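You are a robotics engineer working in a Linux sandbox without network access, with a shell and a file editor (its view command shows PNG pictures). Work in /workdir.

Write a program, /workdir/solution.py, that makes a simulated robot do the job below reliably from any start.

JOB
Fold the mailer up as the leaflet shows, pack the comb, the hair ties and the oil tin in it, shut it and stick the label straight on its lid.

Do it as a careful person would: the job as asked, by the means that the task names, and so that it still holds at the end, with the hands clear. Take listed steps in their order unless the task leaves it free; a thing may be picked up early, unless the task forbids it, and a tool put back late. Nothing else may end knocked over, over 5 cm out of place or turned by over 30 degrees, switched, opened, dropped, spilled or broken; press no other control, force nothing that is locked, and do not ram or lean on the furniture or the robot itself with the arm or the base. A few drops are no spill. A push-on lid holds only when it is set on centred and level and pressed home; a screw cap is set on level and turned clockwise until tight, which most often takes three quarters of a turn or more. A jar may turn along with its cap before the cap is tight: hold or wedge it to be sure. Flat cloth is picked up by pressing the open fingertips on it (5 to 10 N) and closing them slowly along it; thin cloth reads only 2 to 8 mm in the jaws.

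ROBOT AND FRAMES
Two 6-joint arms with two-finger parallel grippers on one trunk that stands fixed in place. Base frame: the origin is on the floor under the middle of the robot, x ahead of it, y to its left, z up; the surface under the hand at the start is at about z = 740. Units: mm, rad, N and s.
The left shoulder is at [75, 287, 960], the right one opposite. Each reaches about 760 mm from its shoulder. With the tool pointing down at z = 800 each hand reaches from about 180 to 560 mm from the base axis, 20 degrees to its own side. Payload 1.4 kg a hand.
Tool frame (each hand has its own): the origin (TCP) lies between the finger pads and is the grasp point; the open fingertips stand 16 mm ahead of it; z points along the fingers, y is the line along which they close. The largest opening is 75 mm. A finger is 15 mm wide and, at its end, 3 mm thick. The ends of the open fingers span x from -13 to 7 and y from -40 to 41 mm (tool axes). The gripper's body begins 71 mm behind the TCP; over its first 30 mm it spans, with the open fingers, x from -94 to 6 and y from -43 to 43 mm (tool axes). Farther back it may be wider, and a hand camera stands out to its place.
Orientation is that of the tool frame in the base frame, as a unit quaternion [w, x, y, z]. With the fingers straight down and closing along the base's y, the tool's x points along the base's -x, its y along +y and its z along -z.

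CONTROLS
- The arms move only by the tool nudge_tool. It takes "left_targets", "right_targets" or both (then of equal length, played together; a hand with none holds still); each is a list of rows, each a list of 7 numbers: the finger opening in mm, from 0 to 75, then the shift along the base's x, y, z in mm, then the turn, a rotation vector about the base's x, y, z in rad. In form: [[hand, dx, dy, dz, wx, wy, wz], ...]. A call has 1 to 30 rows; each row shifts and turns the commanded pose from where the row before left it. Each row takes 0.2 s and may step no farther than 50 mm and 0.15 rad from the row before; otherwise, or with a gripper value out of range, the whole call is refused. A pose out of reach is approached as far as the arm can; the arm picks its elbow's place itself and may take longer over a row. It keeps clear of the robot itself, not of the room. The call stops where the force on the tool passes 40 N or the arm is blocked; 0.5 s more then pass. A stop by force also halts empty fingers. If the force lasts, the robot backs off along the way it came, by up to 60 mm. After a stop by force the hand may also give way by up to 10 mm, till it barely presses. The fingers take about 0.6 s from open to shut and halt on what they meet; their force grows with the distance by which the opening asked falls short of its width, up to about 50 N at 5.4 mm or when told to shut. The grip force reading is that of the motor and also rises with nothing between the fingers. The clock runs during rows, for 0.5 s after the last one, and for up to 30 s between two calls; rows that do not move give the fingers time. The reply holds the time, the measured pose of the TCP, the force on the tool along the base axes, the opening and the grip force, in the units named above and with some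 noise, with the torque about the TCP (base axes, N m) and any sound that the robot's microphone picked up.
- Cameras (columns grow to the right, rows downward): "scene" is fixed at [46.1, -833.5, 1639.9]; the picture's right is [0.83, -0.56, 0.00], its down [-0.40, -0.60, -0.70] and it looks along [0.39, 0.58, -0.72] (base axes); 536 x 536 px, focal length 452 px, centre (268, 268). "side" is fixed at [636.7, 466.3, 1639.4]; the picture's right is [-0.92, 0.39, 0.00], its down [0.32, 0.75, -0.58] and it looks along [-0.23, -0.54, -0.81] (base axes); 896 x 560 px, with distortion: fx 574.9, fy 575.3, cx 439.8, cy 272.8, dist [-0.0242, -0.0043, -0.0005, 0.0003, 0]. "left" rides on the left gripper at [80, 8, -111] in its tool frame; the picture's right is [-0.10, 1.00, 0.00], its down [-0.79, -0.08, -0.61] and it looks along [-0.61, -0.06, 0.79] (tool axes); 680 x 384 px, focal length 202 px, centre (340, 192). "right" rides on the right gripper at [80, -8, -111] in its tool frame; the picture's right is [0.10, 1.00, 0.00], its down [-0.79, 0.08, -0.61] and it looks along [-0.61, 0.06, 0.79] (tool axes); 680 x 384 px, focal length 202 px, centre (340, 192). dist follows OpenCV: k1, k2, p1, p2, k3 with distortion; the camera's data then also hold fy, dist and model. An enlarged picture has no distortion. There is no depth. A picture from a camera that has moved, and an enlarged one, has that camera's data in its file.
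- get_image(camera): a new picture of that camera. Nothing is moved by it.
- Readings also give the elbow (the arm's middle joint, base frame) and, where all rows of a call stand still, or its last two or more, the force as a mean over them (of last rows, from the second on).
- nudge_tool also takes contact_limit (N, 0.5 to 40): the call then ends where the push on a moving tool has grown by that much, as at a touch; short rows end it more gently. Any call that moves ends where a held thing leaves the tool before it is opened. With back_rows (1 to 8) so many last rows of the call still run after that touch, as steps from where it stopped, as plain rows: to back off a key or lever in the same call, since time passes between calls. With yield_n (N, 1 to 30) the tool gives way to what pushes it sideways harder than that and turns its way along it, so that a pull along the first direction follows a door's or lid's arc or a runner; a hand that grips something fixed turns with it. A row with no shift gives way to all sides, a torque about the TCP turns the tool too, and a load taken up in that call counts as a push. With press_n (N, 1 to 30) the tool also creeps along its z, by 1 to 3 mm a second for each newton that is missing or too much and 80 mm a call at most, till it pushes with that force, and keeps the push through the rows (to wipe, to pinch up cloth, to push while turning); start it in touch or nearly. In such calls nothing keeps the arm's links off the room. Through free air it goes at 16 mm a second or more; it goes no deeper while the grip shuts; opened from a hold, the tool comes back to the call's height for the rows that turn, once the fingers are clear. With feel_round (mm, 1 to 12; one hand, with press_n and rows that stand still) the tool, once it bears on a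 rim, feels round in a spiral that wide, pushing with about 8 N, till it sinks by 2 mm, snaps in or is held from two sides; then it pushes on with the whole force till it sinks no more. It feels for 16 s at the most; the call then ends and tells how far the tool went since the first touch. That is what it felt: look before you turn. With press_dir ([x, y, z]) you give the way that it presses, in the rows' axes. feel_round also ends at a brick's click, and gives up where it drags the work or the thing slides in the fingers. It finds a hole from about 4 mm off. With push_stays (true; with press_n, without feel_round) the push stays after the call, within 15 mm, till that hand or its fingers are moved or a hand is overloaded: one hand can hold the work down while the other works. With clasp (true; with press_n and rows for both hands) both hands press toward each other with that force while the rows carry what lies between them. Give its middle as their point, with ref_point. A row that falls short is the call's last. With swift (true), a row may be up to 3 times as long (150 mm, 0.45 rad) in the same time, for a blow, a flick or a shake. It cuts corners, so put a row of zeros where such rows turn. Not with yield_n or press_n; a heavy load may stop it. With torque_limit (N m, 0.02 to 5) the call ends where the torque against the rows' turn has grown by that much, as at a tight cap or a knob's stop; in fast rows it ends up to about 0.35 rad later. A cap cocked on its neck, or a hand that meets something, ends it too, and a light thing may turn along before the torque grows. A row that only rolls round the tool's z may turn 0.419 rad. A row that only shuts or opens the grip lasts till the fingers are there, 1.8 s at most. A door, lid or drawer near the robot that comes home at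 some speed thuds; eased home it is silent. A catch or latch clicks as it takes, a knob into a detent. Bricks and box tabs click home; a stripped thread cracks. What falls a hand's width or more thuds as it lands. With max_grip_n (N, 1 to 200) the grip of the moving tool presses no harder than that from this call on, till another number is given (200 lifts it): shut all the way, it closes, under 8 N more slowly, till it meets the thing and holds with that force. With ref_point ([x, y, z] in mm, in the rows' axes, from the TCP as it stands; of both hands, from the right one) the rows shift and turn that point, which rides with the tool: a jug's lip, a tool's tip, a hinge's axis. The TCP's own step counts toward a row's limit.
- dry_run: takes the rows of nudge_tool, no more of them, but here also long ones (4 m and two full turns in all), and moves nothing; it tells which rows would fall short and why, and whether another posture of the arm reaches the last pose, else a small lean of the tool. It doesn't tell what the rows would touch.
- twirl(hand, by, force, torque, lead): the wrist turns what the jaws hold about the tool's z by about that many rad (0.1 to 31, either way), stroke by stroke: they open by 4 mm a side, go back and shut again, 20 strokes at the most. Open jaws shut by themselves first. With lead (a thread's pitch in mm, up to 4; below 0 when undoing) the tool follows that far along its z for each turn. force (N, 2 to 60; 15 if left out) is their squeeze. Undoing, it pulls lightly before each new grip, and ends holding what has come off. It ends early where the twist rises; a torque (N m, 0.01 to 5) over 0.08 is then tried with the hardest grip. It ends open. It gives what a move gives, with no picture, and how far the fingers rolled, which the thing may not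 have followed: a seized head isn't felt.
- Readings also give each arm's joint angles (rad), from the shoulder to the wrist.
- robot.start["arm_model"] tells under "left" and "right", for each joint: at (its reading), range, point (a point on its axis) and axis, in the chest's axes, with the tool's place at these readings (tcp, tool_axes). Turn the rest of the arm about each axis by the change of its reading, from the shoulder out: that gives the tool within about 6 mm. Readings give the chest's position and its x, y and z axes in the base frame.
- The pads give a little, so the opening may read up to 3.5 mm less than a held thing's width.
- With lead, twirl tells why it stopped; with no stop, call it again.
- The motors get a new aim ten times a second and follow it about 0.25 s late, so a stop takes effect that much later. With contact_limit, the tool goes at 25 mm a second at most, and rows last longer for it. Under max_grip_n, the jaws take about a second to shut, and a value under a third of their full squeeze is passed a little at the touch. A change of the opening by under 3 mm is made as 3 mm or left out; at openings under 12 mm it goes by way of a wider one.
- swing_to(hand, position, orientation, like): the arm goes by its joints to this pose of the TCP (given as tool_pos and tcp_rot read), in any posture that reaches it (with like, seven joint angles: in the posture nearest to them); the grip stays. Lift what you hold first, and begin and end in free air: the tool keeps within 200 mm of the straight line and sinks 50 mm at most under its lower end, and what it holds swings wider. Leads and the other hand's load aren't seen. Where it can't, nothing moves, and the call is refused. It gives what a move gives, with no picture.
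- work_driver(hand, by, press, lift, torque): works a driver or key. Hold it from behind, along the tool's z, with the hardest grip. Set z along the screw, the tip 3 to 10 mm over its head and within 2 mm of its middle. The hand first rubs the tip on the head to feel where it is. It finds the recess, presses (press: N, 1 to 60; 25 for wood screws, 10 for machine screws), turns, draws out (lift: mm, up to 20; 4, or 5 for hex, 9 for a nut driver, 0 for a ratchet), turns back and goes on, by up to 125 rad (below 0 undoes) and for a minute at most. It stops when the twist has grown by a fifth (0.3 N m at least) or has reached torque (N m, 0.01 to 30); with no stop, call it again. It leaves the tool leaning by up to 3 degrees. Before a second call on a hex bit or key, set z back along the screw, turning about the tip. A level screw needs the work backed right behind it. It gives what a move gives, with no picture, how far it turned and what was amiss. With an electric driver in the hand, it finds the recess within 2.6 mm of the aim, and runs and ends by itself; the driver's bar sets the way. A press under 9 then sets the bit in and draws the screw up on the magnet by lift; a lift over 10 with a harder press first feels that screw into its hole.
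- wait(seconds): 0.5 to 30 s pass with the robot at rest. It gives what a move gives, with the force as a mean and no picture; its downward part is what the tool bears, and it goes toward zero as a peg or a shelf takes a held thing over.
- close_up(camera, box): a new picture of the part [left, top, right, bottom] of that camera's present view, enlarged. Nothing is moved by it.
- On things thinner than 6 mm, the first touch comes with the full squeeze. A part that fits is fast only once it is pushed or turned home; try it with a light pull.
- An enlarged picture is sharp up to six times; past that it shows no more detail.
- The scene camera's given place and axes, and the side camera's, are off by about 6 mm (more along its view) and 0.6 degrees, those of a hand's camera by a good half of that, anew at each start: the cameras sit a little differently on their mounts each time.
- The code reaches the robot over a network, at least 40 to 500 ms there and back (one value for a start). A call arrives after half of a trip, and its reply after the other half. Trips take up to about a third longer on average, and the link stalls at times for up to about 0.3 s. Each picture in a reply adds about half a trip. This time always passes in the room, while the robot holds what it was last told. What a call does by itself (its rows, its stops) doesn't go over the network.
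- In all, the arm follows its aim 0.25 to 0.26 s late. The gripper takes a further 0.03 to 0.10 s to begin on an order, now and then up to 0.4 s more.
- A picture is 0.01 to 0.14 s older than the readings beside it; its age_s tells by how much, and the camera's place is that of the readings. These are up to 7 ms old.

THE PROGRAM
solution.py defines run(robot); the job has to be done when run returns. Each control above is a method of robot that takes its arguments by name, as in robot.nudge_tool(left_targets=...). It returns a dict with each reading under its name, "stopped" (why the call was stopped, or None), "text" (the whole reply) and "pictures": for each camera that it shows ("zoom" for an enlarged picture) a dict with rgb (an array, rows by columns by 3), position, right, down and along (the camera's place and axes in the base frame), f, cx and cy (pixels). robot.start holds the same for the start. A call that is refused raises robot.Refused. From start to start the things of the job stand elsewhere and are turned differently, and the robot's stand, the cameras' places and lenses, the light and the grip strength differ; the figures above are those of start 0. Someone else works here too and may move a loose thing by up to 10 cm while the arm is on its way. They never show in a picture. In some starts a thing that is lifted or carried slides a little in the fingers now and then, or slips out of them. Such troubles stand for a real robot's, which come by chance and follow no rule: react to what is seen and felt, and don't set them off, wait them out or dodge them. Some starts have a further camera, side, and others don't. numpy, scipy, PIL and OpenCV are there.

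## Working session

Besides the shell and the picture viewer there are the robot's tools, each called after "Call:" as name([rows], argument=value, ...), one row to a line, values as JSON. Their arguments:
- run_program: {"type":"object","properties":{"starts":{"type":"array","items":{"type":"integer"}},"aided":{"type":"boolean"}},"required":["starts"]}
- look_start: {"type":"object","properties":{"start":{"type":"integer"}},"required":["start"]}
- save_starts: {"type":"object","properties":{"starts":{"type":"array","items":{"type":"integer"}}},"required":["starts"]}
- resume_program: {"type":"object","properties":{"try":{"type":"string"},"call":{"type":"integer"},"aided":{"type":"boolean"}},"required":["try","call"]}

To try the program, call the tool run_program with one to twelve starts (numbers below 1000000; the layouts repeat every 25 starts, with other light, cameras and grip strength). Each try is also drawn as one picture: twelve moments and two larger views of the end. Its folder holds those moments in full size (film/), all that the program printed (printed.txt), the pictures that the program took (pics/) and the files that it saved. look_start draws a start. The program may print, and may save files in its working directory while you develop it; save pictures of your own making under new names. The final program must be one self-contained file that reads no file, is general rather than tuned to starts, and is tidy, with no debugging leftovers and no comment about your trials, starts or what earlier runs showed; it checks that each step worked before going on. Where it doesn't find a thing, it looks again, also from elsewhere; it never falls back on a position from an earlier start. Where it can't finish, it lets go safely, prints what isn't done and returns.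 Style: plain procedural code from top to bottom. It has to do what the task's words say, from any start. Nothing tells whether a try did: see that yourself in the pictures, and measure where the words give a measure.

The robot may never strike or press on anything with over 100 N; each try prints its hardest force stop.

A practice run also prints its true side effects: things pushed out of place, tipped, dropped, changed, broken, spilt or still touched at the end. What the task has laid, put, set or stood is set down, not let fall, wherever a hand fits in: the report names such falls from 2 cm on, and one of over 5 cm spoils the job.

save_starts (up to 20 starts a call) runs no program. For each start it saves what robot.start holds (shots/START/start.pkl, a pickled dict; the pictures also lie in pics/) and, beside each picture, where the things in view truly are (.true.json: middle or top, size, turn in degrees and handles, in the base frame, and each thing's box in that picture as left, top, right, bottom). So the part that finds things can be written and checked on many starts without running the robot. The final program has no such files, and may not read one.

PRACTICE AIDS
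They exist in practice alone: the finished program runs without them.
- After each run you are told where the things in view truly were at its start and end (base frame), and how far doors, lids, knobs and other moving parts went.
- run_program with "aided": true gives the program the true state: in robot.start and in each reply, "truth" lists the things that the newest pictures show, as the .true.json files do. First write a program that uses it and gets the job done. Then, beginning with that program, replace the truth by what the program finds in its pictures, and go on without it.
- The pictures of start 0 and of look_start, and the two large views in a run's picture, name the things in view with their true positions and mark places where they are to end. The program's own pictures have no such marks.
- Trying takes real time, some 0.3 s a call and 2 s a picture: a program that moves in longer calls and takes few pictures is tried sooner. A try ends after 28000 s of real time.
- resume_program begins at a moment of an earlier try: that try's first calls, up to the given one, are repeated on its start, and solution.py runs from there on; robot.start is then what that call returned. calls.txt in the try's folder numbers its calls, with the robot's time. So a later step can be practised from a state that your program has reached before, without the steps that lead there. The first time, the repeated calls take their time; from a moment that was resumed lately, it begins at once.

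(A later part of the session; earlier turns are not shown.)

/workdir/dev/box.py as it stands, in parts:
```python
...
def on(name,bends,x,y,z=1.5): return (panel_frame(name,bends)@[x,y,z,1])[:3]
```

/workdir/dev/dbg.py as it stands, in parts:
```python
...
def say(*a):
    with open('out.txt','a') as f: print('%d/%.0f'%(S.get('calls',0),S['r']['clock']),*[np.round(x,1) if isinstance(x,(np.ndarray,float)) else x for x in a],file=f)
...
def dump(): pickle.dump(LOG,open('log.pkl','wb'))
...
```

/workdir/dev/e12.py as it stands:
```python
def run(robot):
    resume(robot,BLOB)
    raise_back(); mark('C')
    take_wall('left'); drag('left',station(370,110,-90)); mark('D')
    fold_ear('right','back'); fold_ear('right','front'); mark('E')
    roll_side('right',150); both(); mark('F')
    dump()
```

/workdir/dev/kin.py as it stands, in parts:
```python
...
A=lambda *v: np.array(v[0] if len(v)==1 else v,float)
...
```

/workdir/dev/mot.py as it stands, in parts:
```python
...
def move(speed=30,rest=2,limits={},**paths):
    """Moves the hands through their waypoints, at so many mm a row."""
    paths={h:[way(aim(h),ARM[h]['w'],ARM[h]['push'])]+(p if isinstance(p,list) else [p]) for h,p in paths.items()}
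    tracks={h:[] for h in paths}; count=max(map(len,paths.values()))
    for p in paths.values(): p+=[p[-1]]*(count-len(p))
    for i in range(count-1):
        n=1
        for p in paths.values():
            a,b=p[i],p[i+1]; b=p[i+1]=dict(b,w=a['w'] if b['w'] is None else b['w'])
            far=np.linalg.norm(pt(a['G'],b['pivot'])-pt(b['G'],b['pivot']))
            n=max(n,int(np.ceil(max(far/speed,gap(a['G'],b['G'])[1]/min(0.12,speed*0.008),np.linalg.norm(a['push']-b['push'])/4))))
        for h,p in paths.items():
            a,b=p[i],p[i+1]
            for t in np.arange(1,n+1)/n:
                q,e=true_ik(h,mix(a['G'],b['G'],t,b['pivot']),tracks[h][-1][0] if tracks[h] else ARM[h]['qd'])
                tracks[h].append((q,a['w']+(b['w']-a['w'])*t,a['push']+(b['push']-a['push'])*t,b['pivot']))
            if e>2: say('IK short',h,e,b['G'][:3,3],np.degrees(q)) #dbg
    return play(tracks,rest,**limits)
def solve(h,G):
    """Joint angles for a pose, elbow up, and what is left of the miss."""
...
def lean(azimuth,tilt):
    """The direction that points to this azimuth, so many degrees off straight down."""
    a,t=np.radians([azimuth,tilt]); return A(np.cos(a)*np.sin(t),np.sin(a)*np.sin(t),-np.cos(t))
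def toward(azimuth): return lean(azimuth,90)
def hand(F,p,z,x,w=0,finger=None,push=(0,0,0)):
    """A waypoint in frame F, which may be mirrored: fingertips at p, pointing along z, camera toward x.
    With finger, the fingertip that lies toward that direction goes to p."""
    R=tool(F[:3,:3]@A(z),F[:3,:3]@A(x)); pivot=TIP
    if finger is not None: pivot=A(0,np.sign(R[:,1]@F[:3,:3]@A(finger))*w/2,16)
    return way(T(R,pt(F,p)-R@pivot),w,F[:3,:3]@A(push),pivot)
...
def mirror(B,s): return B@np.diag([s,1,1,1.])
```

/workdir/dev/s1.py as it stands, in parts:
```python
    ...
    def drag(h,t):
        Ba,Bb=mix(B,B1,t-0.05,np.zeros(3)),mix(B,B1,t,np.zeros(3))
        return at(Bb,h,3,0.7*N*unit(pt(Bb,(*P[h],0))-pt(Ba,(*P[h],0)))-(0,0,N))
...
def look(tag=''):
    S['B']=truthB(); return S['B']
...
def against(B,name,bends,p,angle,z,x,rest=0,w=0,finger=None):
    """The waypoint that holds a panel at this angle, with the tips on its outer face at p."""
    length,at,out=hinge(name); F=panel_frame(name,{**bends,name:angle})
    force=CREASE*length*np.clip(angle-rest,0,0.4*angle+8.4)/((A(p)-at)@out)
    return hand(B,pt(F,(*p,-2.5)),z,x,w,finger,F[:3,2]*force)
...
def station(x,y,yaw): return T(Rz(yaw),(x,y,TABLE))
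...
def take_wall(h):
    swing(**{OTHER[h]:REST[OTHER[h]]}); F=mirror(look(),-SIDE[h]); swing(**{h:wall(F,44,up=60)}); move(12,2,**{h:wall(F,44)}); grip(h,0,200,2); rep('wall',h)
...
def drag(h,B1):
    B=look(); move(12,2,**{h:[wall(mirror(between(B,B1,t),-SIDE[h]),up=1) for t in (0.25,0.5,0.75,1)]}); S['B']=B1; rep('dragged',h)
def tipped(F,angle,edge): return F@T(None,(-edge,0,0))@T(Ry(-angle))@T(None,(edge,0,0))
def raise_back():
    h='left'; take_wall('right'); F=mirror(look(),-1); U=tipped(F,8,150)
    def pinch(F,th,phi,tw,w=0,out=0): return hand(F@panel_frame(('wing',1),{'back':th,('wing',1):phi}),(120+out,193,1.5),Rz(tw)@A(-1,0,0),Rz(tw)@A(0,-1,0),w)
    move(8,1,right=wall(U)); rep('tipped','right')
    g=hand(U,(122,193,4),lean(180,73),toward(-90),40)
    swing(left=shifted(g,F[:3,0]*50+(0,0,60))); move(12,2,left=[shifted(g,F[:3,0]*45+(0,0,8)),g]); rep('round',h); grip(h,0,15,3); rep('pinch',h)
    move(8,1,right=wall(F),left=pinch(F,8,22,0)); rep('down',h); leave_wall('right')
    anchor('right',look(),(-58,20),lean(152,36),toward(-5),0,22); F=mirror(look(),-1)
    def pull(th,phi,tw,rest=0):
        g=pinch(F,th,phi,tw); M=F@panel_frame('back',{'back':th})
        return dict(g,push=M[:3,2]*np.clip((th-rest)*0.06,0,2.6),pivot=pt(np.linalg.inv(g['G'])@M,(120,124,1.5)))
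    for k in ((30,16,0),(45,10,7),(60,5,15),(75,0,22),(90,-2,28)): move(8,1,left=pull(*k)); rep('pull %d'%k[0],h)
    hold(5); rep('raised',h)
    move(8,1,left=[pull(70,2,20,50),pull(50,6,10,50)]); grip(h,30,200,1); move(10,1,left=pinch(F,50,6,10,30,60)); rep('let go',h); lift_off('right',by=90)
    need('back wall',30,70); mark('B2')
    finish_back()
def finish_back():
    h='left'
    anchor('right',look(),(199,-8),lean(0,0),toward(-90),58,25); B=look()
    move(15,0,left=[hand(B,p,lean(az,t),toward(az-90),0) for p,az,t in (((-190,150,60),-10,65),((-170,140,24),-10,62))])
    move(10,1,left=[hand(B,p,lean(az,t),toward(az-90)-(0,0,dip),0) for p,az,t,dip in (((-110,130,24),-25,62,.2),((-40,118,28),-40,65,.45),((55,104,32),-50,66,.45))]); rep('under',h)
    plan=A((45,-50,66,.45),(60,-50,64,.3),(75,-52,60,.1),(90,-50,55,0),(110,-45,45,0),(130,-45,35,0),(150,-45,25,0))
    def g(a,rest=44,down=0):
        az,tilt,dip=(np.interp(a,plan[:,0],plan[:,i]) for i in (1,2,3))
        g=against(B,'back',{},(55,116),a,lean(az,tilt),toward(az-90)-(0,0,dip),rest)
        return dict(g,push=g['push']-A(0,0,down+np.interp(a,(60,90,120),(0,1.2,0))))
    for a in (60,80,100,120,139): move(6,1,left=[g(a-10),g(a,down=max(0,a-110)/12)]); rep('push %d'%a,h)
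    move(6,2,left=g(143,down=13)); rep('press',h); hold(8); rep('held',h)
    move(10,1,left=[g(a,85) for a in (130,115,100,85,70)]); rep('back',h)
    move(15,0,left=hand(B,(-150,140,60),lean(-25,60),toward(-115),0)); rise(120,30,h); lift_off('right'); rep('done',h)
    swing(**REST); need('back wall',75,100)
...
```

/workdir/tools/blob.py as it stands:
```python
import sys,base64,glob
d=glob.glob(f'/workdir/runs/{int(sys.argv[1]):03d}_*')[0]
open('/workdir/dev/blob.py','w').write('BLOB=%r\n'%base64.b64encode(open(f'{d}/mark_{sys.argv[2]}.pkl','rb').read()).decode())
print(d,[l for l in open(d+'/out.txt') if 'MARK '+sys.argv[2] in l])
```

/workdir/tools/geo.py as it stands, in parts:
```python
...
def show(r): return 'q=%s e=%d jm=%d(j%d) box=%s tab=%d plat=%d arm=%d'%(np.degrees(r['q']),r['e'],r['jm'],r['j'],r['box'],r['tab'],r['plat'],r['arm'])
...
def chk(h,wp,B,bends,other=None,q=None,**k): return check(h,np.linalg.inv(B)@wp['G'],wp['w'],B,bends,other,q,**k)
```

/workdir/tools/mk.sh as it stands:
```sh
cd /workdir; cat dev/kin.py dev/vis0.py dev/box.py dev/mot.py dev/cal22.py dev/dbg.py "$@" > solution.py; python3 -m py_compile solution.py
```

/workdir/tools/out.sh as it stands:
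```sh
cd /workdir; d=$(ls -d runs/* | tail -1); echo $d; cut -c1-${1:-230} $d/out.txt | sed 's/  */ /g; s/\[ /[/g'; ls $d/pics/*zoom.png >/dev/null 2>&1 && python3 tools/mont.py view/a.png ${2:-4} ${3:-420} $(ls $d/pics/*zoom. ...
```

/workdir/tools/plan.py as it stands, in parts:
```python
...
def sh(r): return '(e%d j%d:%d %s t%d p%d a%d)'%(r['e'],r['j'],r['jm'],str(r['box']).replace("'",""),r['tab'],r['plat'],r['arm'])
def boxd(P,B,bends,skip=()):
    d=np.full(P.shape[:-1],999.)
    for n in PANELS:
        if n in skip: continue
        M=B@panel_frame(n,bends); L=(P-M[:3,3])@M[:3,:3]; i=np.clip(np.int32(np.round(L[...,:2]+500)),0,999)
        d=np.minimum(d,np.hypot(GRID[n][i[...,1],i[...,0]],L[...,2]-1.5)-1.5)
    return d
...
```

```bash
cd /workdir; cat tools/geo.py tools/plan.py tools/off.py tools/t9.py; cat dev/vis0.py dev/cal22.py dev/e10.py; tools/out.sh 200 4 420
```

```text
import sys; sys.path.insert(0,'/workdir/tools')
from common import *
for f in ('kin','vis0','box'): exec(open(f'/workdir/dev/{f}.py').read())
np.set_printoptions(suppress=True,linewidth=200,precision=0)
ST=start(22); ARMS={h:make_arm(ST,h) for h in('left','right')}
def hand_pts(w,h):
    P=[]
    for d in (0,6,11,18,25,33,42,50,58,64):
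        t=np.interp(d,[0,11,25,42,64],[2.5,4,8,17,31]); x0=np.interp(d,[0,45,55,66],[-5,-43,-58,-94])
        for s in(1,-1):
            for x in np.linspace(x0,6,2+int((6-x0)/15)):
                for y in (0,t): P.append((x,s*min(w/2+y,max(43,w/2+8)),16-d,0,d))
    for x in np.linspace(-94,6,6):
        for y in np.linspace(-45,45,5):
            for z in(-52,-85): P.append((x,y,z,0,16-z))
    for z in range(-95,-190,-18): P.append((-44,0,z,31,16-z))
    for x in range(-10,70,12): P.append((x,0,-115,6,130))
    P.append((82,8 if h=='left' else -8,-116,19,130))
    return A(P)
def arm_pts(h,q,w):
    M,P,X=fk(ARMS[h],q,True); H=hand_pts(w,h); out=[np.c_[H[:,:3]@M[:3,:3].T+M[:3,3],H[:,3:]]]
    c=(M@[-44,0,-166.6,1])[:3]; u=X[4]*np.sign(X[4]@(P[4]-c))
    L=[(*(c+u*k),34,200) for k in(45,62)]+[(*(P[3]+(c+u*40-P[3])*k),34,250) for k in(0,.4)]
    L+=[(*(P[2]+(P[3]-P[2])*k),32,300) for k in np.linspace(0,1,8)]+[(*(P[1]+(P[2]-P[1])*k),36,400) for k in np.linspace(.3,1,6)]
    return np.vstack(out+[A(L)])
GRID={}
for n,(_,_,_,poly) in PANELS.items():
    m=np.ones((1000,1000),np.uint8); cv2.fillPoly(m,[np.int32(np.round(poly+500))],0); GRID[n]=cv2.distanceTransform(m,cv2.DIST_L2,5)
def d_box(P,B,bends,dmin=15,skip=()):
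    P=P[P[:,4]>=dmin]; best=(999,None,0)
    for n in PANELS:
        if n in skip: continue
        M=B@panel_frame(n,bends); L=(P[:,:3]-M[:3,3])@M[:3,:3]; i=np.clip(np.int32(np.round(L[:,:2]+500)),0,999)
        d=np.hypot(GRID[n][i[:,1],i[:,0]],L[:,2]-1.5)-1.5-P[:,3]; k=d.argmin()
        if d[k]<best[0]: best=(round(float(d[k])),n,int(P[k,4]))
    return best
def d_plat(P):
    P=P[P[:,4]<400]; e=np.maximum(np.c_[P[:,0]-157,P[:,2]-845],0); return (np.linalg.norm(e,axis=1)-P[:,3]).min()
def d_arms(P,Q): return (np.linalg.norm(P[:,None,:3]-Q[None,:,:3],axis=2)-P[:,None,3]-Q[None,:,3]).min()
def solve(h,G,q=None):
    a=ARMS[h]; s=1 if h=='right' else -1; best=None
    seeds=[q] if q is not None else []
    seeds+=[A(0.7,0.7,1.3,0.8,1.57,j6) for j6 in(0.7,-1.5,1.9)]
    for q0 in seeds:
        q1,e=ik(a,G,q0,0,0.0)
        if best is None or e<best[1]: best=(q1,e)
        if e<1: break
    q1,e=best; m=np.degrees(np.minimum(q1-a['lo'],a['hi']-q1))
    return q1,e,m
def tool(z,x):
    z=unit(z); x=unit(A(x)-z*(z@A(x))); return A([x,np.cross(z,x),z]).T
def tip(R,p,at=(0,0,16)): return T(R,A(p)-R@A(at))
def station(x,y,yaw=-90): return T(Rz(yaw),(x,y,740))
def check(h,G,w,B,bends,other=None,q=None,dmin=15,skip=()):
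    q,e,m=solve(h,B@G,q); P=arm_pts(h,q,w); Q=P[P[:,4]>=dmin]
    return dict(q=q,e=round(e),jm=round(m.min()),j=int(m.argmin())+1,box=d_box(P,B,bends,dmin,skip),tab=round((Q[:,2]-Q[:,3]).min()-740),plat=round(d_plat(P)),arm=round(d_arms(P,other)) if other is not None else 999,P=P)
def show(r): return 'q=%s e=%d jm=%d(j%d) box=%s tab=%d plat=%d arm=%d'%(np.degrees(r['q']),r['e'],r['jm'],r['j'],r['box'],r['tab'],r['plat'],r['arm'])
def draw(B,bends,Ps,eye=(900,-500,1200),size=500,f=900,at=None):
    at=B[:3,3]+[0,0,70] if at is None else A(at); z=unit(at-A(eye)); x=unit(np.cross(z,[0,0,1])); C=T(A([x,np.cross(z,x),z]).T,eye); p=dict(cx=size/2,cy=size/2,f=f)
    im=np.full((size,size,3),255,np.uint8); items=[]
    for n,(_,_,_,poly) in PANELS.items():
        M=B@panel_frame(n,bends); uv,d=proj(p,C,np.c_[poly,np.full(len(poly),1.5)]@M[:3,:3].T+M[:3,3]); cv2.polylines(im,[np.int32(uv)],True,(150,60,230),1,cv2.LINE_AA)
    for P,c in zip(Ps,((200,80,0),(0,130,0),(0,0,0))):
        uv,d=proj(p,C,P[:,:3])
        for u,dd,r in zip(uv,d,P[:,3]): cv2.circle(im,tuple(map(int,u)),max(1,int(r*f/max(dd,50))),c,1,cv2.LINE_AA)
    return im
TIP=A(0,0,16)
def pt(M,p): return np.asarray(p,float)@M[:3,:3].T+M[:3,3]
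_m=open('/workdir/dev/mot.py').read(); exec(_m[_m.index('def way('):_m.index('def move(')]); exec(_m[_m.index('def tool('):_m.index('def shifted(')]); exec(_m[_m.index('def mirror('):])
def chk(h,wp,B,bends,other=None,q=None,**k): return check(h,np.linalg.inv(B)@wp['G'],wp['w'],B,bends,other,q,**k)
from geo import *
def sh(r): return '(e%d j%d:%d %s t%d p%d a%d)'%(r['e'],r['j'],r['jm'],str(r['box']).replace("'",""),r['tab'],r['plat'],r['arm'])
def boxd(P,B,bends,skip=()):
    d=np.full(P.shape[:-1],999.)
    for n in PANELS:
        if n in skip: continue
        M=B@panel_frame(n,bends); L=(P-M[:3,3])@M[:3,:3]; i=np.clip(np.int32(np.round(L[...,:2]+500)),0,999)
        d=np.minimum(d,np.hypot(GRID[n][i[...,1],i[...,0]],L[...,2]-1.5)-1.5)
    return d
def cands(h,F,B,p,bends,w,finger,other,grid,skip=(),keep=260):
    W=[hand(F,p,lean(a,t),toward(c),w,finger) for a,t,c in grid]; G=A([x['G'] for x in W]); H=hand_pts(w,h); H=H[H[:,4]>=11]
    P=np.einsum('gij,pj->gpi',G[:,:3,:3],H[:,:3])+G[:,None,:3,3]; need=np.clip(H[:,4]*0.3,3,14)
    s=((boxd(P,B,bends,skip)-H[:,3])/need).min(1)
    s=np.minimum(s,((P[...,2]-740-H[:,3])/need).min(1))
    s=np.minimum(s,(np.hypot(np.maximum(P[...,0]-157,0),np.maximum(P[...,2]-845,0))-H[:,3]).min(1)/42)
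    out=[]; q=None; n=0
    order=np.argsort(-np.minimum(s,1.2)+np.random.rand(len(s))*0.01)
    for i in order:
        if s[i]<-0.3 or len(out)>=keep or n>keep*4: break
        n+=1; a=ARMS[h]; g=G[i]; az=np.arctan2(g[1,3]-a['pt'][0][1],g[0,3]-a['pt'][0][0])
        for j6 in (0.7,-1.5,1.9):
            q,e=ik(a,g,A(0.7,0.7,1.3,0.8,1.57,j6),0,0.0,14)
            if e<1: break
        if e>1: continue
        m=np.degrees(np.minimum(q-a['lo'],a['hi']-q)).min(); Q=arm_pts(h,q,w); L=Q[Q[:,4]>=190]
        sc=min(s[i],m/12,d_plat(Q)/42,((boxd(L[:,:3],B,bends)-L[:,3])/14).min(),(L[:,2]-740-L[:,3]).min()/20)
        if other is not None: sc=min(sc,d_arms(Q[::2],other[::2])/32)
        out.append((grid[i],sc,q,W[i]))
    return out
def plan(h,F,B,steps,other=None,az=range(0,360,15),tilt=(15,25,35,45,55,65),cam=range(0,360,30),lam=0.5,skip=(),keep=260):
    grid=[(a,t,c) for a in az for t in tilt for c in cam]
    C=[cands(h,F,B,p,b,w,f,other,grid,skip,keep) for p,b,w,f in steps]
    if not all(C): print('none at',[i for i,c in enumerate(C) if not c]); return
    gain=lambda c: A([-(1.2-min(x[1],1.2))**2*3 for x in c])
    V=gain(C[0]); back=[]
    for c0,c1 in zip(C,C[1:]):
        D=np.linalg.norm(A([x[2] for x in c1])[:,None]-A([x[2] for x in c0])[None],axis=2); M=V[None]-lam*(D**2+0.3*D); back.append(M.argmax(1)); V=M.max(1)+gain(c1)
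    i=V.argmax(); idx=[i]
    for b in back[::-1]: idx.append(b[idx[-1]])
    for c,i,(p,b,w,f) in zip(C,idx[::-1],steps):
        g,sc,q,wp=c[i]; print(A(p),g,'%.2f'%sc,np.degrees(q),sh(chk(h,wp,B,b,other,q,skip=skip)))
    return V.max()
import sys; sys.path.insert(0,'/workdir/tools')
from common import *
for f in ('kin','vis0','box','mot','cal22'): exec(open(f'/workdir/dev/{f}.py').read())
np.set_printoptions(suppress=True,linewidth=200,precision=1)
class R_: start=start(22)
setup(R_)
for h in HANDS: ARM[h]['cal']=A(CAL[h])
def say(*a): print(*a)
from plan import *
import sys
CURL=((8,8,50,12),(20,25,50,12),(35,45,42,12),(50,60,25,25),(65,70,5,60),(78,85,0,75),(86,105,0,75),(88,122,0,66),(89,140,0,45),(90,160,0,26),(90,180,0,10))
for h,st in (('right',(350,110,-90)),('right',(370,110,-90)),('left',(350,-80,-90)),):
    s=1 if h=='right' else -1; o='left' if s>0 else 'right'
    B=station(*st); F=mirror(B,s); W={'front':90,'back':84,('wing',-1):8}; print(h,st)
    an=chk(o,hand(F,(-60,-59,42),lean(0,20),toward(180),0),B,W,skip=('front',)); print('hold',sh(an))
    def ear(n,a,r=42,u=25): y=(59+u)*(1 if n=='back' else -1); return on((n+' ear',1),{**W,(n+' ear',1):a},95+r,y,-2.5)
    for a,az,t,c in ((-20,205,55,0),(10,205,58,0),(45,195,55,0),(80,170,50,0),(115,150,48,-20),(148,140,48,-30)):
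        print('back',a,sh(chk(h,hand(F,ear('back',a),lean(az,t),toward(c)),B,{**W,('back ear',s):max(a,0)},an['P'])))
    for a,az,t,c in ((-25,155,40,0),(10,160,42,0),(45,170,45,0),(80,180,45,0),(115,185,45,0),(148,190,42,0)):
        print('front',a,sh(chk(h,hand(F,ear('front',a,40,38),lean(az,t),toward(c)),B,{**W,('back ear',s):86,('front ear',s):max(a,-10)},an['P'])))
    E={**W,**{(n+' ear',s):90 for n in('front','back')}}
    for tw,Y in ((15,-15),):
      for a,b,t,w in CURL:
        bb={('outer',1):a,('top',1):b/2,('inner',1):b/2}; p=on(('inner',1),bb,222,Y,-2)
        R=Rx(tw); print(a,b,p,sh(chk(h,hand(F,p,R@lean(180,t),R@toward(-90),w,finger=(-1,0,1)),B,{**E,**{(k[0],s):v for k,v in bb.items()}},an['P'],dmin=20)))
HALF=[(0,297),(63,297),(76,292),(82,283),(83.2,275),(83.2,239),(88,239),(88,231),(144,212),(144,174),(134,157),(119,139),(105,130),(88,126),(88,124),(96,124),(96,122),(127,120),(150.5,106),(150.5,67),(146,62),(146,60.5),(165,60.5),(165,58),(234.5,53),(234.5,-53),(165,-58),(165,-60.5),(146,-60.5),(146,-62),(150.5,-67),(150.5,-106),(127,-120),(96,-122),(96,-124),(10,-124),(7,-117),(0,-114)]
OUT=A(HALF+[(-x,y) for x,y in HALF[-2:0:-1]])
def cam_T(p): return T(A([p['right'],p['down'],p['along']]).T,p['position'])
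def proj(p,C,P):
    d=(P-C[:3,3])@C[:3,:3]; z=np.maximum(d[...,2],1e-3)
    return np.stack([p['cx']+p['f']*d[...,0]/z,p['cy']+p['f']*d[...,1]/z],-1),d[...,2]
def samp(img,uv):
    return cv2.remap(img,(uv[...,0]-0.5).astype('f4'),(uv[...,1]-0.5).astype('f4'),cv2.INTER_LINEAR,borderMode=cv2.BORDER_REPLICATE)
def outline_pts(step=4):
    P=[];N=[]
    for a,b in zip(OUT,np.roll(OUT,-1,0)):
        L=np.linalg.norm(b-a)
        if L<9: continue
        t=(b-a)/L
        for s in np.arange(2.5,L-2,step): P.append(a+t*s); N.append([-t[1],t[0]])
    return np.c_[P,np.full(len(P),3.)],np.c_[N,np.zeros(len(N))]
def fit_cam(p,C,ranges=(25,12,6,3,3)):
    """camera pose in the mailer frame"""
    rgb=p['rgb'].astype('f4'); H,W=rgb.shape[:2]
    P,N=outline_pts()
    for rg in ranges:
        uv,z=proj(p,C,P); uv2,_=proj(p,C,P+N*0.5)
        tv,_=proj(p,C,P+np.cross([0,0,1],N)*0.5); t=tv-uv; t/=np.linalg.norm(t,axis=1)[:,None]+1e-9
        n=np.c_[t[:,1],-t[:,0]]; n*=np.sign(((uv2-uv)*n).sum(1))[:,None]
        s=np.arange(-rg-3,rg+3.1,0.5)
        prof=samp(rgb,uv[:,None]+n[:,None]*s[None,:,None])
        B=prof[...,2]; g=B[:,:-4]-B[:,4:]; sc=s[2:-2]
        ins=np.roll(prof,3,1)[:,2:-2]; outs=np.roll(prof,-5,1)[:,2:-2]
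        good=(ins[...,0]>ins[...,1]*1.08)&(ins[...,2]>0.55*ins[...,0])&(outs[...,2]<0.6*outs[...,0])
        g=np.where(good,g,0); k=g.argmax(1); i=np.arange(len(k))
        ok=(z>20)&(uv[:,0]>3)&(uv[:,0]<W-3)&(uv[:,1]>3)&(uv[:,1]<H-3)&(g[i,k]>15)&(k>2)&(k<len(sc)-3)
        G=B[:,:-4]-B[:,4:]; kk=np.clip(k,2,len(sc)-3); w=np.maximum(np.stack([G[i,kk+j] for j in(-2,-1,0,1,2)],1)-0.5*G[i,kk][:,None],0)
        off=sc[kk]+(w*A(-1,-.5,0,.5,1)).sum(1)/(w.sum(1)+1e-6)
        tgt=uv+n*off[:,None]
        from scipy.optimize import least_squares
        def res(x):
            return ((proj(p,C@T(rot(x[3:]/200),x[:3]),P[ok])[0]-tgt[ok])*n[ok]).sum(1)
        r=least_squares(res,np.zeros(6),loss='cauchy',f_scale=max(0.5,rg/6)); C=C@T(rot(r.x[3:]/200),r.x[:3])
    return C,ok.sum(),np.median(np.abs(r.fun)),P[ok],r.fun
CAL={'left': [-1.443, 0.894, 0.428, -0.131, -0.229, 2.407, 1.111, 1.517, -0.011, 0.25, -1.145, 0.11, -3.05, -1.251, -3.697, 0.156, 0.091, 0.117], 'right': [1.348, 0.831, 0.395, -4.236, -0.164, -1.247, -1.111, -1.517, 4.627, -0.195, -0.676, 0.102, 0.797, 1.324, 5.583, 0.112, 0.198, 0.084]}
B0=A([[0.3907, 0.92052, 0.0, 319.90088], [-0.92052, 0.3907, 0.0, 3.24493], [0.0, 0.0, 1.0, 740.0], [0.0, 0.0, 0.0, 1.0]])
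def run(robot):
    begin22(robot)
    swing(right=REST['right'])
    carry('hair ties',48,(330,520),0,30); carry('oil tin',52,(220,470),0,30); carry('comb',40,(490,490),30,20)
    slide(T(Rz(-50),(375,50,740)),(-110,20),(110,-20))
    swing(right=REST['right']); mark('A')
    raise_front(); mark('B')
    raise_back(); mark('C')
    shift(T(Rz(-90),(350,70,740))); swing(right=REST['right']); mark('D')
    ears('left'); lift_off('right'); swing(**REST); both(); mark('E')
    dump()
runs/043_start22
70/200 wall r tip [58. -59.1 40.6] err [0. -0.1 -1.4] F [0.3 1. 3.8] w 2.5 57.1 r [-0.2 -0.1 0.1] B [1. 3. -1.] fw=90 lfe=-10 rfe=-10
71/201 tipped r tip [70.8 -58.2 53.4] err [6. 0.8 -1. ] F [0.4 0.7 -2. ] w 2.5 57.0 r [-0.2 -1.3 -0.2] B [9. 3. -1.] fw=89 lfe=-10 rbe=1 rfe=-10 row=3 rwt=1
73/209 round l tip [-116.9 190.8 41.8] err [1.9 -2.2 0. ] F [-0.6 0.9 0.7] w 40.3 0.1 r [-0.3 -0.1 -0.6] B [7. 3. -1.] fw=89 lfe~-10 rbe=1 rfe=-10 row=3 rwt=1
74/212 pinch l tip [-116.4 192.5 41.7] err [2.4 -0.5 -0.1] F [-0.8 0.3 2.5] w 2.3 18.6 r [-0.3 -0.1 -0.1] B [7. 3. -1.] fw=87 lfe~-10 llw=17 lid=2 rbe=6 rfe=-10 riw=1 row=5 rwt=1
75/214 down l tip [-117.2 186.1 31.2] err [0.4 -3.9 -1.1] F [-2.4 1. 1.2] w 2.3 18.7 r [-1.3 0.3 -0.3] B [5. -1. -1.] fw=92 lfe~-10 llw=22 lid=3 rbe=1 rfe=-10 riw=1 rwt=1
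81/224 anchor r tip [-53. 12.1 -4.3] err [5. -7.8 -7.3] F [2.1 -3.4 25.9] w 0.0 40.1 r [-1.5 -1.5 -0.2] B [-0. 1. 0.] bw=5 fw=87 lfe=-10 llw=22 lid=2 rbe~1 rfe~-10 riw~1 rwt~1
82/226 pull 30 l tip [-124.8 169.3 68.1] err [-6. -1.2 -8.2] F [-6. 3.4 -3.5] w 2.5 18.9 r [-2.6 1.2 1.3] B [0. 0. 0.] bw=20 fw=87 lfe=-10 llw=19 lid=8 rbe~1 rfe~-10 riw~1 rwt~1
83/228 pull 45 l tip [-125. 152.5 90.1] err [-5.5 2.8 -10.3] F [-3.9 2.9 -4.8] w 2.7 17.8 r [-3.8 2.1 3.3] B [0. 0. -1.] bw=33 fw=87 lfe=-10 llw=16 lid=7 rbe~1 rfe~-10 riw~1 rwt~1
84/230 pull 60 l tip [-126.7 125.4 111.7] err [-6.8 1.9 -7.3] F [-3.8 3.1 -2.5] w 2.7 17.3 r [-2.9 2.4 3. ] B [0. 0. -1.] bw=50 fw=87 lfe=-10 llw=12 lid=6 rbe~1 rfe~-10 riw~1 rwt~1
85/232 pull 75 l tip [-127.9 95.4 125.1] err [-7.9 1.7 -5.8] F [-6.3 4.8 -1.5] w 2.9 17.7 r [-2.7 2. 2.6] B [0. 0. -1.] bw=68 fw=87 lfe=-10 llw=6 lid=5 rbe~1 rfe~-10 riw~1 rwt~1
86/234 pull 90 l tip [-129. 60.4 129.4] err [-9.1 0.3 -6.1] F [-7.2 3.6 2.3] w 2.9 18.1 r [-2.4 1.8 2.6] B [0. 0. -1.] bw=85 fw=87 lfe=-10 llw=4 lid=3 rbe~1 rfe~-10 riw~1 rwt~1
87/240 raised l tip [-128.7 60.4 129.8] err [-8.8 0.2 -5.7] F [-7.7 5.2 2.8] w 2.9 18.4 r [-2.2 1.8 2.5] B [1. -1. -1.] bw=85 fw=87 lfe=-10 llw=4 lid=3 rbe~1 rfe~-10 riw~1 rwt~1
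90/247 let go l tip [-177.7 139.3 109.1] err [1.8 1.6 -1.3] F [0.5 -0.2 -2.8] w 29.5 0.0 r [-0.3 0.6 0.2] B [1. 0. -1.] bw=42 fw=87 lfe=-10 llw=9 rbe~1 rfe~-10 riw~1 rwt~1
92/250 MARK B2
95/259 anchor r tip [198.2 -8.7 0.1] err [-0.8 -0.7 -2.9] F [1.1 -1.6 29.1] w 58.1 0.1 r [-0.3 -0. -0.2] B [0. 0. 0.] bw~42 fw~87 lfe~-10 llw=9 rbe=1 rfe=-10
96/262 IK short left 13.2 [495. 68.5 778.5] [13.3 95. 9.5 86.3 24.5 -39.6]
97/268 under l tip [49.7 115.2 32.9] err [-3.1 13.7 3.5] F [-2.3 0.7 0.5] w 0.0 41.8 r [1.7 -0.4 1.3] B [0. 0. 0.] bw=47 fw~87 lfe~-10 llw=10 rbe=1 rfe=-10 rlw=1 tf=-2
97/268 IK short left 10.0 [490.5 65.7 789.3] [13.8 86. 25.3 80. 25.1 -35.2]
97/268 IK short left 13.1 [483.9 61.4 795.9] [14.4 94.1 7.3 86.3 26.2 -29.3]
98/270 TEXT ['the left forearm leant on something, up to 5 N']
98/270 push 60 l tip [55.5 107.9 40.7] err [-5.3 11. -5. ] F [-1.7 2.8 -1.9] w 0.0 41.2 r [1.3 0.1 0.8] B [0. 0. 0.] bw=54 fw~87 lfe~-10 llw=10 lid=-4 rbe=1 rfe=-10 rlw=1 row=1 tf=-7
98/270 IK short left 24.5 [476.7 56.4 801.4] [15.5 96.7 3.7 86.3 28.8 -22.2]
98/270 IK short left 192.4 [468.6 51. 805.3] [16.6 116.3 3.7 86.3 31.4 -15.8]
99/273 STOPPED stopped in row 11 (left hand): the arm was blocked (forearm on something outside); the commanded pose is now the measured one
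99/273 TEXT ['the left forearm leant on something, up to 16 N']
100/275 STOPPED stopped in row 4 (left hand): the arm was blocked (forearm on something outside); the commanded pose is now the measured one
100/275 TEXT ['the left forearm leant on something, up to 11 N']
101/277 STOPPED stopped in row 4 (left hand): the arm was blocked (forearm on something outside); the commanded pose is now the measured one
101/277 TEXT ['the left forearm leant on something, up to 10 N']
101/277 push 80 l tip [37.1 106.1 1.4] err [0. 0. 0.] F [-1. 2.2 6.8] w 0.0 42.4 r [0. 0. 0.] B [7. -33. 9.] bw=36 fw~87 lfe~-10 llw~10 lid=-3 rbe=1 rfe=-10 rlw=1 tf=-4
102/281 push 100 l tip [48.1 30.6 40.9] err [-6.9 -22.4 -17.4] F [2.8 4.7 -1.9] w 0.0 41.8 r [-3.3 3.3 -1.4] B [15. -66. 19.] bw=61 fw=86 lfe~-10 llw~10 lid=1 rbe=1 rfe=-10 riw=1 rlw=1 rwt=2 tf~
103/283 push 120 l tip [45.5 9.2 31.6] err [-9.5 -24.8 -21.3] F [2.1 2.9 -0.9] w 0.0 42.0 r [-3.2 3.9 -1.4] B [26. -82. 19.] bw=68 fw=86 lfe~-10 llw~10 lid=2 rbe=1 rfe=-10 rlw=1 row=2 tf~-4
104/285 push 139 l tip [38.4 -2.8 14.1] err [-16.6 -21.4 -27.8] F [2.6 2.6 -1. ] w 0.0 41.2 r [-2. 5.2 -1. ] B [37. -94. 19.] bw=70 fw=85 lfe~-10 llw~10 lid=2 rbe=1 rfe=-10 rlw=1 tf~-4
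105/287 press l tip [27.6 4.1 0.5] err [-27.4 -11.8 -38.5] F [-0.8 2.1 8.1] w 0.0 41.8 r [1.2 7.6 -1.1] B [37. -94. 19.] bw=69 fw~85 lfe~-10 llw~10 lid=3 rbe=1 rfe=-10 rlw=1 tf~-4
106/295 held l tip [27.6 4.1 0.5] err [-27.4 -11.8 -38.5] F [-0. 2.6 6.7] w 0.0 42.5 r [1.2 7.6 -1.1] B [37. -94. 19.] bw=69 fw~85 lfe~-10 llw~10 lid=3 rbe=1 rfe=-10 rlw=1 tf~-4
107/299 back l tip [53.4 75.7 35.1] err [-1.6 -6.5 -18.5] F [-3. -3.9 1. ] w 0.0 41.5 r [0.2 2.2 -0.6] B [37. -94. 18.] bw=42 fw~85 lfe~-10 llw~10 rbe=1 rfe=-10 rlw=1 tf=-2
111/306 done l tip [-149.9 131.8 172.4] err [0.1 -8.1 -7.6] F [0.1 0.6 -1. ] w 0.0 41.6 r [-0.9 0.8 -0.5] B [37. -94. 19.] bw~42 fw~85 lfe~-10 llw=9 rbe=1 rfe=-10 rlw=1 tf=-2
112/310 RESYNC [np.float64(15.561654026360689), np.float64(2.8375687966059093)]
114/312 NEED back wall 42.1
```

View /workdir/start0/pics/000_side.png

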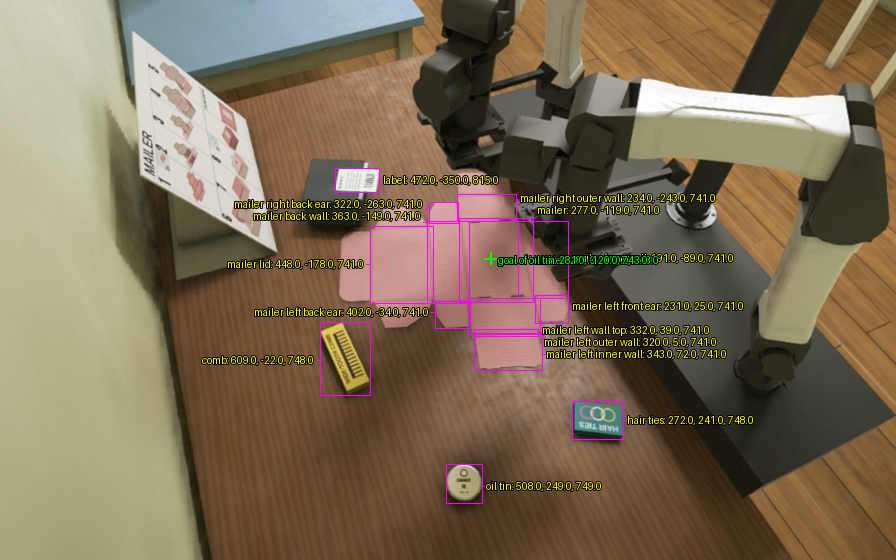

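```bash
cd /workdir/tools; cat > t10.py <<'E'
from plan import *
plan_=A((45,-50,66,.45),(60,-50,64,.3),(75,-52,60,.1),(90,-50,55,0),(110,-45,45,0),(130,-45,35,0),(150,-45,25,0))
for st in ((354,33,-55),(352,45,-52),(355,70,-48),(350,70,-40),(360,50,-40)):
  B=station(*st)
  an=chk('right',hand(B,(199,-8,3),lean(0,0),toward(-90),58),B,{'front':87,'back':45})
  print(st,'anchor',sh(an))
  for X in (55,20,0):
    out=[]
    q=None
    for a,az,t,dip in plan_:
        W={'front':87,'back':a,('wing',-1):9}
        p=on('back',W,X,116,-2.5)
        r=chk('left',hand(B,p,lean(az,t),toward(az-90)-(0,0,dip),0),B,W,an['P'],q); q=r['q']
        L=r['P'][r['P'][:,4]>=190]
        out.append('%d:e%d j%d:%d b%d/%d t%d p%d a%d'%(a,r['e'],r['j'],r['jm'],r['box'][0],(boxd(L[:,:3],B,W)-L[:,3]).min(),r['tab'],r['plat'],r['arm']))
    print('  X',X,' | '.join(out))
E
python3 t10.py
```

```text
(354, 33, -55) anchor (e0 j4:35 (18, (outer, 1), 18) t21 p225 a999)
  X 55 45:e0 j5:22 b-2/1 t27 p222 a100 | 60:e0 j5:24 b-1/5 t38 p231 a96 | 75:e0 j5:28 b5/25 t50 p231 a90 | 90:e0 j5:33 b7/65 t61 p212 a82 | 110:e0 j5:44 b10/123 t65 p185 a65 | 130:e0 j4:52 b14/163 t59 p170 a43 | 150:e0 j4:49 b17/170 t47 p155 a26
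  X 20 45:e0 j5:23 b-2/5 t27 p235 a134 | 60:e0 j5:24 b-1/17 t38 p224 a128 | 75:e0 j5:28 b5/40 t50 p211 a115 | 90:e0 j5:33 b7/77 t61 p192 a106 | 110:e0 j5:44 b10/132 t65 p166 a92 | 130:e0 j5:54 b14/163 t59 p150 a74 | 150:e0 j4:54 b17/170 t47 p136 a60
  X 0 45:e0 j5:23 b-2/8 t27 p227 a151 | 60:e0 j5:25 b-1/24 t38 p212 a143 | 75:e0 j5:29 b5/49 t50 p200 a130 | 90:e0 j5:33 b7/86 t61 p181 a122 | 110:e0 j5:43 b10/137 t65 p154 a110 | 130:e0 j5:54 b14/163 t59 p139 a93 | 150:e0 j4:56 b17/170 t47 p125 a80
(352, 45, -52) anchor (e0 j4:31 (18, (outer, 1), 18) t21 p234 a999)
  X 55 45:e0 j5:22 b-2/0 t27 p235 a100 | 60:e0 j5:24 b-1/10 t38 p233 a96 | 75:e0 j5:28 b5/31 t50 p222 a90 | 90:e0 j5:33 b7/70 t61 p204 a82 | 110:e0 j5:44 b10/128 t65 p179 a65 | 130:e0 j5:55 b14/163 t59 p164 a43 | 150:e0 j4:52 b17/169 t47 p151 a26
  X 20 45:e0 j5:22 b-2/4 t27 p226 a134 | 60:e0 j5:24 b-1/20 t38 p212 a128 | 75:e0 j5:28 b5/45 t50 p200 a115 | 90:e0 j5:33 b7/81 t61 p182 a106 | 110:e0 j5:44 b10/135 t65 p157 a92 | 130:e0 j5:54 b14/163 t59 p144 a74 | 150:e0 j4:56 b17/170 t47 p131 a60
  X 0 45:e0 j5:23 b-2/7 t27 p214 a151 | 60:e0 j5:24 b-1/25 t38 p200 a143 | 75:e0 j5:28 b5/52 t50 p188 a130 | 90:e0 j5:33 b7/88 t61 p170 a122 | 110:e0 j5:44 b10/139 t65 p145 a110 | 130:e0 j5:54 b14/163 t59 p132 a93 | 150:e0 j4:58 b17/170 t47 p119 a80
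(355, 70, -48) anchor (e0 j4:23 (18, (outer, 1), 18) t21 p213 a999)
  X 55 45:e0 j5:22 b-2/0 t27 p239 a100 | 60:e0 j5:24 b-1/14 t38 p225 a96 | 75:e0 j5:28 b5/36 t50 p215 a90 | 90:e0 j5:33 b7/73 t61 p198 a82 | 110:e0 j5:44 b10/131 t65 p175 a65 | 130:e0 j5:55 b14/163 t59 p163 a43 | 150:e0 j4:55 b17/169 t47 p152 a26
  X 20 45:e0 j5:22 b-2/4 t27 p215 a134 | 60:e0 j5:24 b-1/20 t38 p202 a128 | 75:e0 j5:28 b5/48 t50 p191 a115 | 90:e0 j5:33 b7/84 t61 p175 a106 | 110:e0 j5:44 b10/136 t65 p152 a92 | 130:e0 j5:54 b14/163 t59 p141 a74 | 150:e0 j4:59 b17/170 t47 p129 a60
  X 0 45:e0 j5:23 b-1/7 t27 p202 a151 | 60:e0 j5:25 b-1/26 t38 p189 a143 | 75:e0 j5:28 b5/54 t50 p178 a130 | 90:e0 j5:33 b7/90 t61 p162 a122 | 110:e0 j5:44 b10/140 t65 p139 a110 | 130:e0 j5:54 b14/163 t59 p128 a93 | 150:e0 j4:60 b17/170 t47 p117 a80
(350, 70, -40) anchor (e3 j4:11 (18, (inner, 1), 18) t21 p177 a999)
  X 55 45:e0 j5:22 b-6/-5 t27 p209 a100 | 60:e0 j5:24 b-1/14 t38 p198 a95 | 75:e0 j5:28 b5/46 t50 p189 a91 | 90:e0 j5:34 b7/85 t61 p176 a83 | 110:e0 j5:46 b10/139 t65 p158 a66 | 130:e0 j5:57 b14/163 t59 p150 a43 | 150:e0 j4:61 b17/169 t47 p143 a26
  X 20 45:e0 j5:22 b-2/-2 t27 p182 a133 | 60:e0 j5:24 b-1/21 t38 p171 a129 | 75:e0 j5:28 b5/53 t50 p163 a116 | 90:e0 j5:34 b7/90 t61 p149 a107 | 110:e0 j5:45 b10/142 t65 p132 a93 | 130:e0 j5:56 b14/163 t59 p124 a73 | 150:e0 j4:65 b17/169 t47 p117 a59
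  X 0 45:e0 j5:22 b-2/0 t27 p167 a152 | 60:e0 j5:24 b-1/26 t38 p155 a144 | 75:e0 j5:28 b5/60 t50 p147 a131 | 90:e0 j5:33 b7/96 t61 p134 a122 | 110:e0 j5:45 b10/143 t65 p117 a110 | 130:e0 j5:56 b14/163 t59 p110 a92 | 150:e0 j3:61 b17/169 t47 p103 a79
(360, 50, -40) anchor (e2 j4:10 (18, (inner, 1), 18) t21 p178 a999)
  X 55 45:e0 j5:23 b-8/-8 t27 p219 a100 | 60:e0 j5:25 b-1/11 t38 p208 a95 | 75:e0 j5:29 b5/45 t50 p199 a91 | 90:e0 j5:35 b7/84 t61 p186 a82 | 110:e0 j5:47 b10/139 t65 p168 a66 | 130:e0 j5:57 b14/163 t59 p160 a43 | 150:e0 j4:59 b17/168 t47 p152 a26
  X 20 45:e0 j5:22 b-6/-5 t27 p192 a133 | 60:e0 j5:24 b-1/19 t38 p181 a129 | 75:e0 j5:28 b5/53 t50 p173 a115 | 90:e0 j5:34 b7/90 t61 p159 a106 | 110:e0 j5:46 b10/141 t65 p142 a92 | 130:e0 j5:57 b14/163 t59 p134 a73 | 150:e0 j4:63 b17/169 t47 p127 a59
  X 0 45:e0 j5:22 b-4/-3 t27 p177 a151 | 60:e0 j5:24 b-1/23 t38 p165 a144 | 75:e0 j5:28 b5/59 t50 p157 a130 | 90:e0 j5:34 b7/96 t61 p144 a122 | 110:e0 j5:46 b10/142 t65 p127 a110 | 130:e0 j5:56 b14/163 t59 p119 a92 | 150:e0 j4:66 b17/169 t47 p112 a79
```

```bash
cd /workdir/tools; cat > t10.py <<'E'
from plan import *
plan_=A((45,-50,66,.45),(60,-50,64,.3),(75,-52,60,.1),(90,-50,55,0),(110,-45,45,0),(130,-45,35,0),(150,-45,25,0))
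print(np.degrees(ARMS['left']['lo']),np.degrees(ARMS['left']['hi']))
for st in ((354,33,-55),):
  B=station(*st)
  for p,az,t,dip in (((-190,150,60),-10,65,0),((-170,140,24),-10,62,0),((-110,130,24),-25,62,.2),((-40,118,28),-40,65,.45),((55,104,32),-50,66,.45)):
        r=chk('left',hand(B,p,lean(az,t),toward(az-90)-(0,0,dip),0),B,{'front':87,'back':45}); print(p,show(r))
  for X in (55,20,0):
    q=None
    for a,az,t,dip in plan_:
        W={'front':87,'back':a,('wing',-1):9}
        p=on('back',W,X,116,-2.5); wp=hand(B,p,lean(az,t),toward(az-90)-(0,0,dip),0)
        r=chk('left',wp,B,W,None,q); q=r['q']; print(X,a,wp['G'][:3,3],show(r))
E
python3 t10.py; grep -n "B2" ../runs/043*/out.txt; grep -i "mailer" ../runs/043*/printed.txt | head
```

```text
[-148.  -88.    2.  -88.    2. -118.] [173. 118. 175.  88. 178. 118.]
(-190, 150, 60) q=[-27.  39. 123.  23.  25.  -5.] e=0 jm=23(j5) box=(60, ('wing', -1), 18) tab=48 plat=66 arm=999
(-170, 140, 24) q=[-22.  43. 127.   5.  28.   5.] e=0 jm=26(j5) box=(54, ('back ear', -1), 18) tab=16 plat=70 arm=999
(-110, 130, 24) q=[-10.  47. 112.  20.  28.  -9.] e=0 jm=26(j5) box=(1, ('wing', -1), 68) tab=16 plat=121 arm=999
(-40, 118, 28) q=[  2.  58.  88.  42.  25. -30.] e=0 jm=23(j5) box=(-1, 'lid', 101) tab=17 plat=191 arm=999
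(55, 104, 32) q=[ 12.  75.  50.  61.  24. -29.] e=0 jm=22(j5) box=(-1, 'lid', 64) tab=20 plat=218 arm=999
55 45.0 [473.  61. 785.] q=[ 13.  74.  51.  60.  24. -28.] e=0 jm=22(j5) box=(-2, 'lid', 111) tab=27 plat=222 arm=999
55 60.0 [464.  54. 796.] q=[ 14.  70.  57.  56.  26. -18.] e=0 jm=24(j5) box=(-1, 'lid', 58) tab=38 plat=231 arm=999
55 75.0 [453.  46. 804.] q=[15. 68. 58. 57. 30. -8.] e=0 jm=28(j5) box=(5, 'lid', 18) tab=50 plat=231 arm=999
55 90.0 [441.  37. 808.] q=[17. 61. 70. 46. 35.  4.] e=0 jm=33(j5) box=(7, 'lid', 18) tab=61 plat=212 arm=999
55 110.0 [423.  24. 808.] q=[21. 51. 83. 35. 46. 16.] e=0 jm=44(j5) box=(10, 'lid', 18) tab=65 plat=185 arm=999
55 130.0 [408.  12. 801.] q=[26. 49. 83. 36. 57. 20.] e=0 jm=52(j4) box=(14, 'lid', 18) tab=59 plat=170 arm=999
55 150.0 [396.   1. 788.] q=[31. 50. 81. 39. 67. 23.] e=0 jm=49(j4) box=(17, 'back', 18) tab=47 plat=155 arm=999
20 45.0 [453.  89. 785.] q=[ 10.  69.  62.  61.  25. -35.] e=0 jm=23(j5) box=(-2, 'lid', 111) tab=27 plat=235 arm=999
20 60.0 [444.  83. 796.] q=[ 11.  65.  67.  56.  26. -24.] e=0 jm=24(j5) box=(-1, 'lid', 58) tab=38 plat=224 arm=999
20 75.0 [433.  74. 804.] q=[ 13.  63.  69.  56.  30. -14.] e=0 jm=28(j5) box=(5, 'lid', 18) tab=50 plat=211 arm=999
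20 90.0 [420.  65. 808.] q=[15. 56. 79. 45. 35. -1.] e=0 jm=33(j5) box=(7, 'lid', 18) tab=61 plat=192 arm=999
20 110.0 [403.  53. 808.] q=[19. 46. 92. 33. 46. 12.] e=0 jm=44(j5) box=(10, 'lid', 18) tab=65 plat=166 arm=999
20 130.0 [388.  40. 801.] q=[24. 44. 94. 33. 56. 17.] e=0 jm=54(j5) box=(14, 'lid', 18) tab=59 plat=150 arm=999
20 150.0 [376.  30. 788.] q=[29. 44. 93. 34. 66. 21.] e=0 jm=54(j4) box=(17, 'back', 18) tab=47 plat=136 arm=999
0 45.0 [441. 106. 785.] q=[  8.  67.  66.  62.  25. -39.] e=0 jm=23(j5) box=(-2, 'lid', 111) tab=27 plat=227 arm=999
0 60.0 [432.  99. 796.] q=[  9.  63.  72.  57.  27. -28.] e=0 jm=25(j5) box=(-1, 'lid', 58) tab=38 plat=212 arm=999
0 75.0 [422.  91. 804.] q=[ 11.  60.  74.  56.  31. -17.] e=0 jm=29(j5) box=(5, 'lid', 18) tab=50 plat=200 arm=999
0 90.0 [409.  82. 808.] q=[13. 53. 84. 45. 35. -4.] e=0 jm=33(j5) box=(7, 'lid', 18) tab=61 plat=181 arm=999
0 110.0 [391.  69. 808.] q=[17. 44. 97. 32. 45. 10.] e=0 jm=43(j5) box=(10, 'lid', 18) tab=65 plat=154 arm=999
0 130.0 [376.  57. 801.] q=[23. 41. 99. 31. 56. 15.] e=0 jm=54(j5) box=(14, 'lid', 18) tab=59 plat=139 arm=999
0 150.0 [365.  46. 788.] q=[28. 41. 99. 32. 66. 20.] e=0 jm=56(j4) box=(17, 'back', 18) tab=47 plat=125 arm=999
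14:92/250 MARK B2
```

```bash
cd /workdir; python3 - <<'E'
import pickle,numpy as np
np.set_printoptions(suppress=True,precision=2)
arm,st,tr,pics=pickle.load(open('runs/043_start22/mark_B2.pkl','rb'))
print(st['B'],st['off'],tr['mailer'])
arm,st,tr,pics=pickle.load(open('runs/038_start22/mark_B.pkl','rb'))
print(st['B'],st['off'],tr['mailer'])
E
ls runs/043_start22; cat runs/043_start22/printed.txt | head -20
```

```text
[[  0.54   0.84   0.   373.14]
 [ -0.84   0.54   0.    47.18]
 [  0.     0.     1.   740.  ]
 [  0.     0.     0.     1.  ]] [[ 1.   -0.02  0.    6.88]
 [ 0.02  1.    0.    1.79]
 [ 0.    0.    1.    0.  ]
 [ 0.    0.    0.    1.  ]] {'name': 'mailer', 'centre': [367.0, 38.0, 741.0], 'size': [196.0, 118.0, 3.0], 'yaw': -59.0, 'tilt': 0, 'foot_top_z': [740.0, 743.0], 'at': 92}
[[  0.57   0.82   0.   365.  ]
 [ -0.82   0.57   0.    50.  ]
 [  0.     0.     1.   740.  ]
 [  0.     0.     0.     1.  ]] [[ 1.   -0.02  0.    6.88]
 [ 0.02  1.    0.    1.79]
 [ 0.    0.    1.    0.  ]
 [ 0.    0.    0.    1.  ]] {'name': 'mailer', 'centre': [360.0, 43.0, 742.0], 'size': [196.0, 118.0, 3.0], 'yaw': -56.0, 'tilt': 0, 'foot_top_z': [740.0, 743.0], 'at': 66}
calls.txt
film
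film.png
log.pkl
mark_B2.pkl
out.txt
pics
printed.txt
solution.py
```

```bash
cd /workdir; python3 - <<'E'
import re
s=open('dev/s1.py').read()
s=s.replace("h='left'; take_wall('right'); F=mirror(look(),-1); U=tipped(F,8,150)","h='left'; take_wall('right'); drag('right',station(345,55,-52)); F=mirror(look(),-1); U=tipped(F,8,150)")
s=s.replace("((55,104,32),-50,66,.45)","((20,104,32),-47,66,.45)").replace("((-40,118,28),-40,65,.45)","((-50,118,28),-38,65,.45)")
s=s.replace("g=against(B,'back',{},(55,116),a,","g=against(B,'back',{},(20,116),a,")
s=s.replace("plan=A((45,-50,66,.45),(60,-50,64,.3),(75,-52,60,.1)","plan=A((45,-47,66,.45),(60,-48,64,.3),(75,-50,60,.1)")
open('dev/s1.py','w').write(s)
s=open('dev/mot.py').read()
s=s.replace("            if e>2: say('IK short',h,e,b['G'][:3,3],np.degrees(q)) #dbg\n","            if e>2: say('IK short',h,e,b['G'][:3,3],np.degrees(q)) #dbg\n            if e>12: dump(); raise SystemExit #dbg\n")
open('dev/mot.py','w').write(s)
E
python3 tools/blob.py 38 B; tools/mk.sh dev/blob.py dev/s1.py dev/e12.py
```

```text
/workdir/runs/038_start22 ['66/188 MARK B\n']
```

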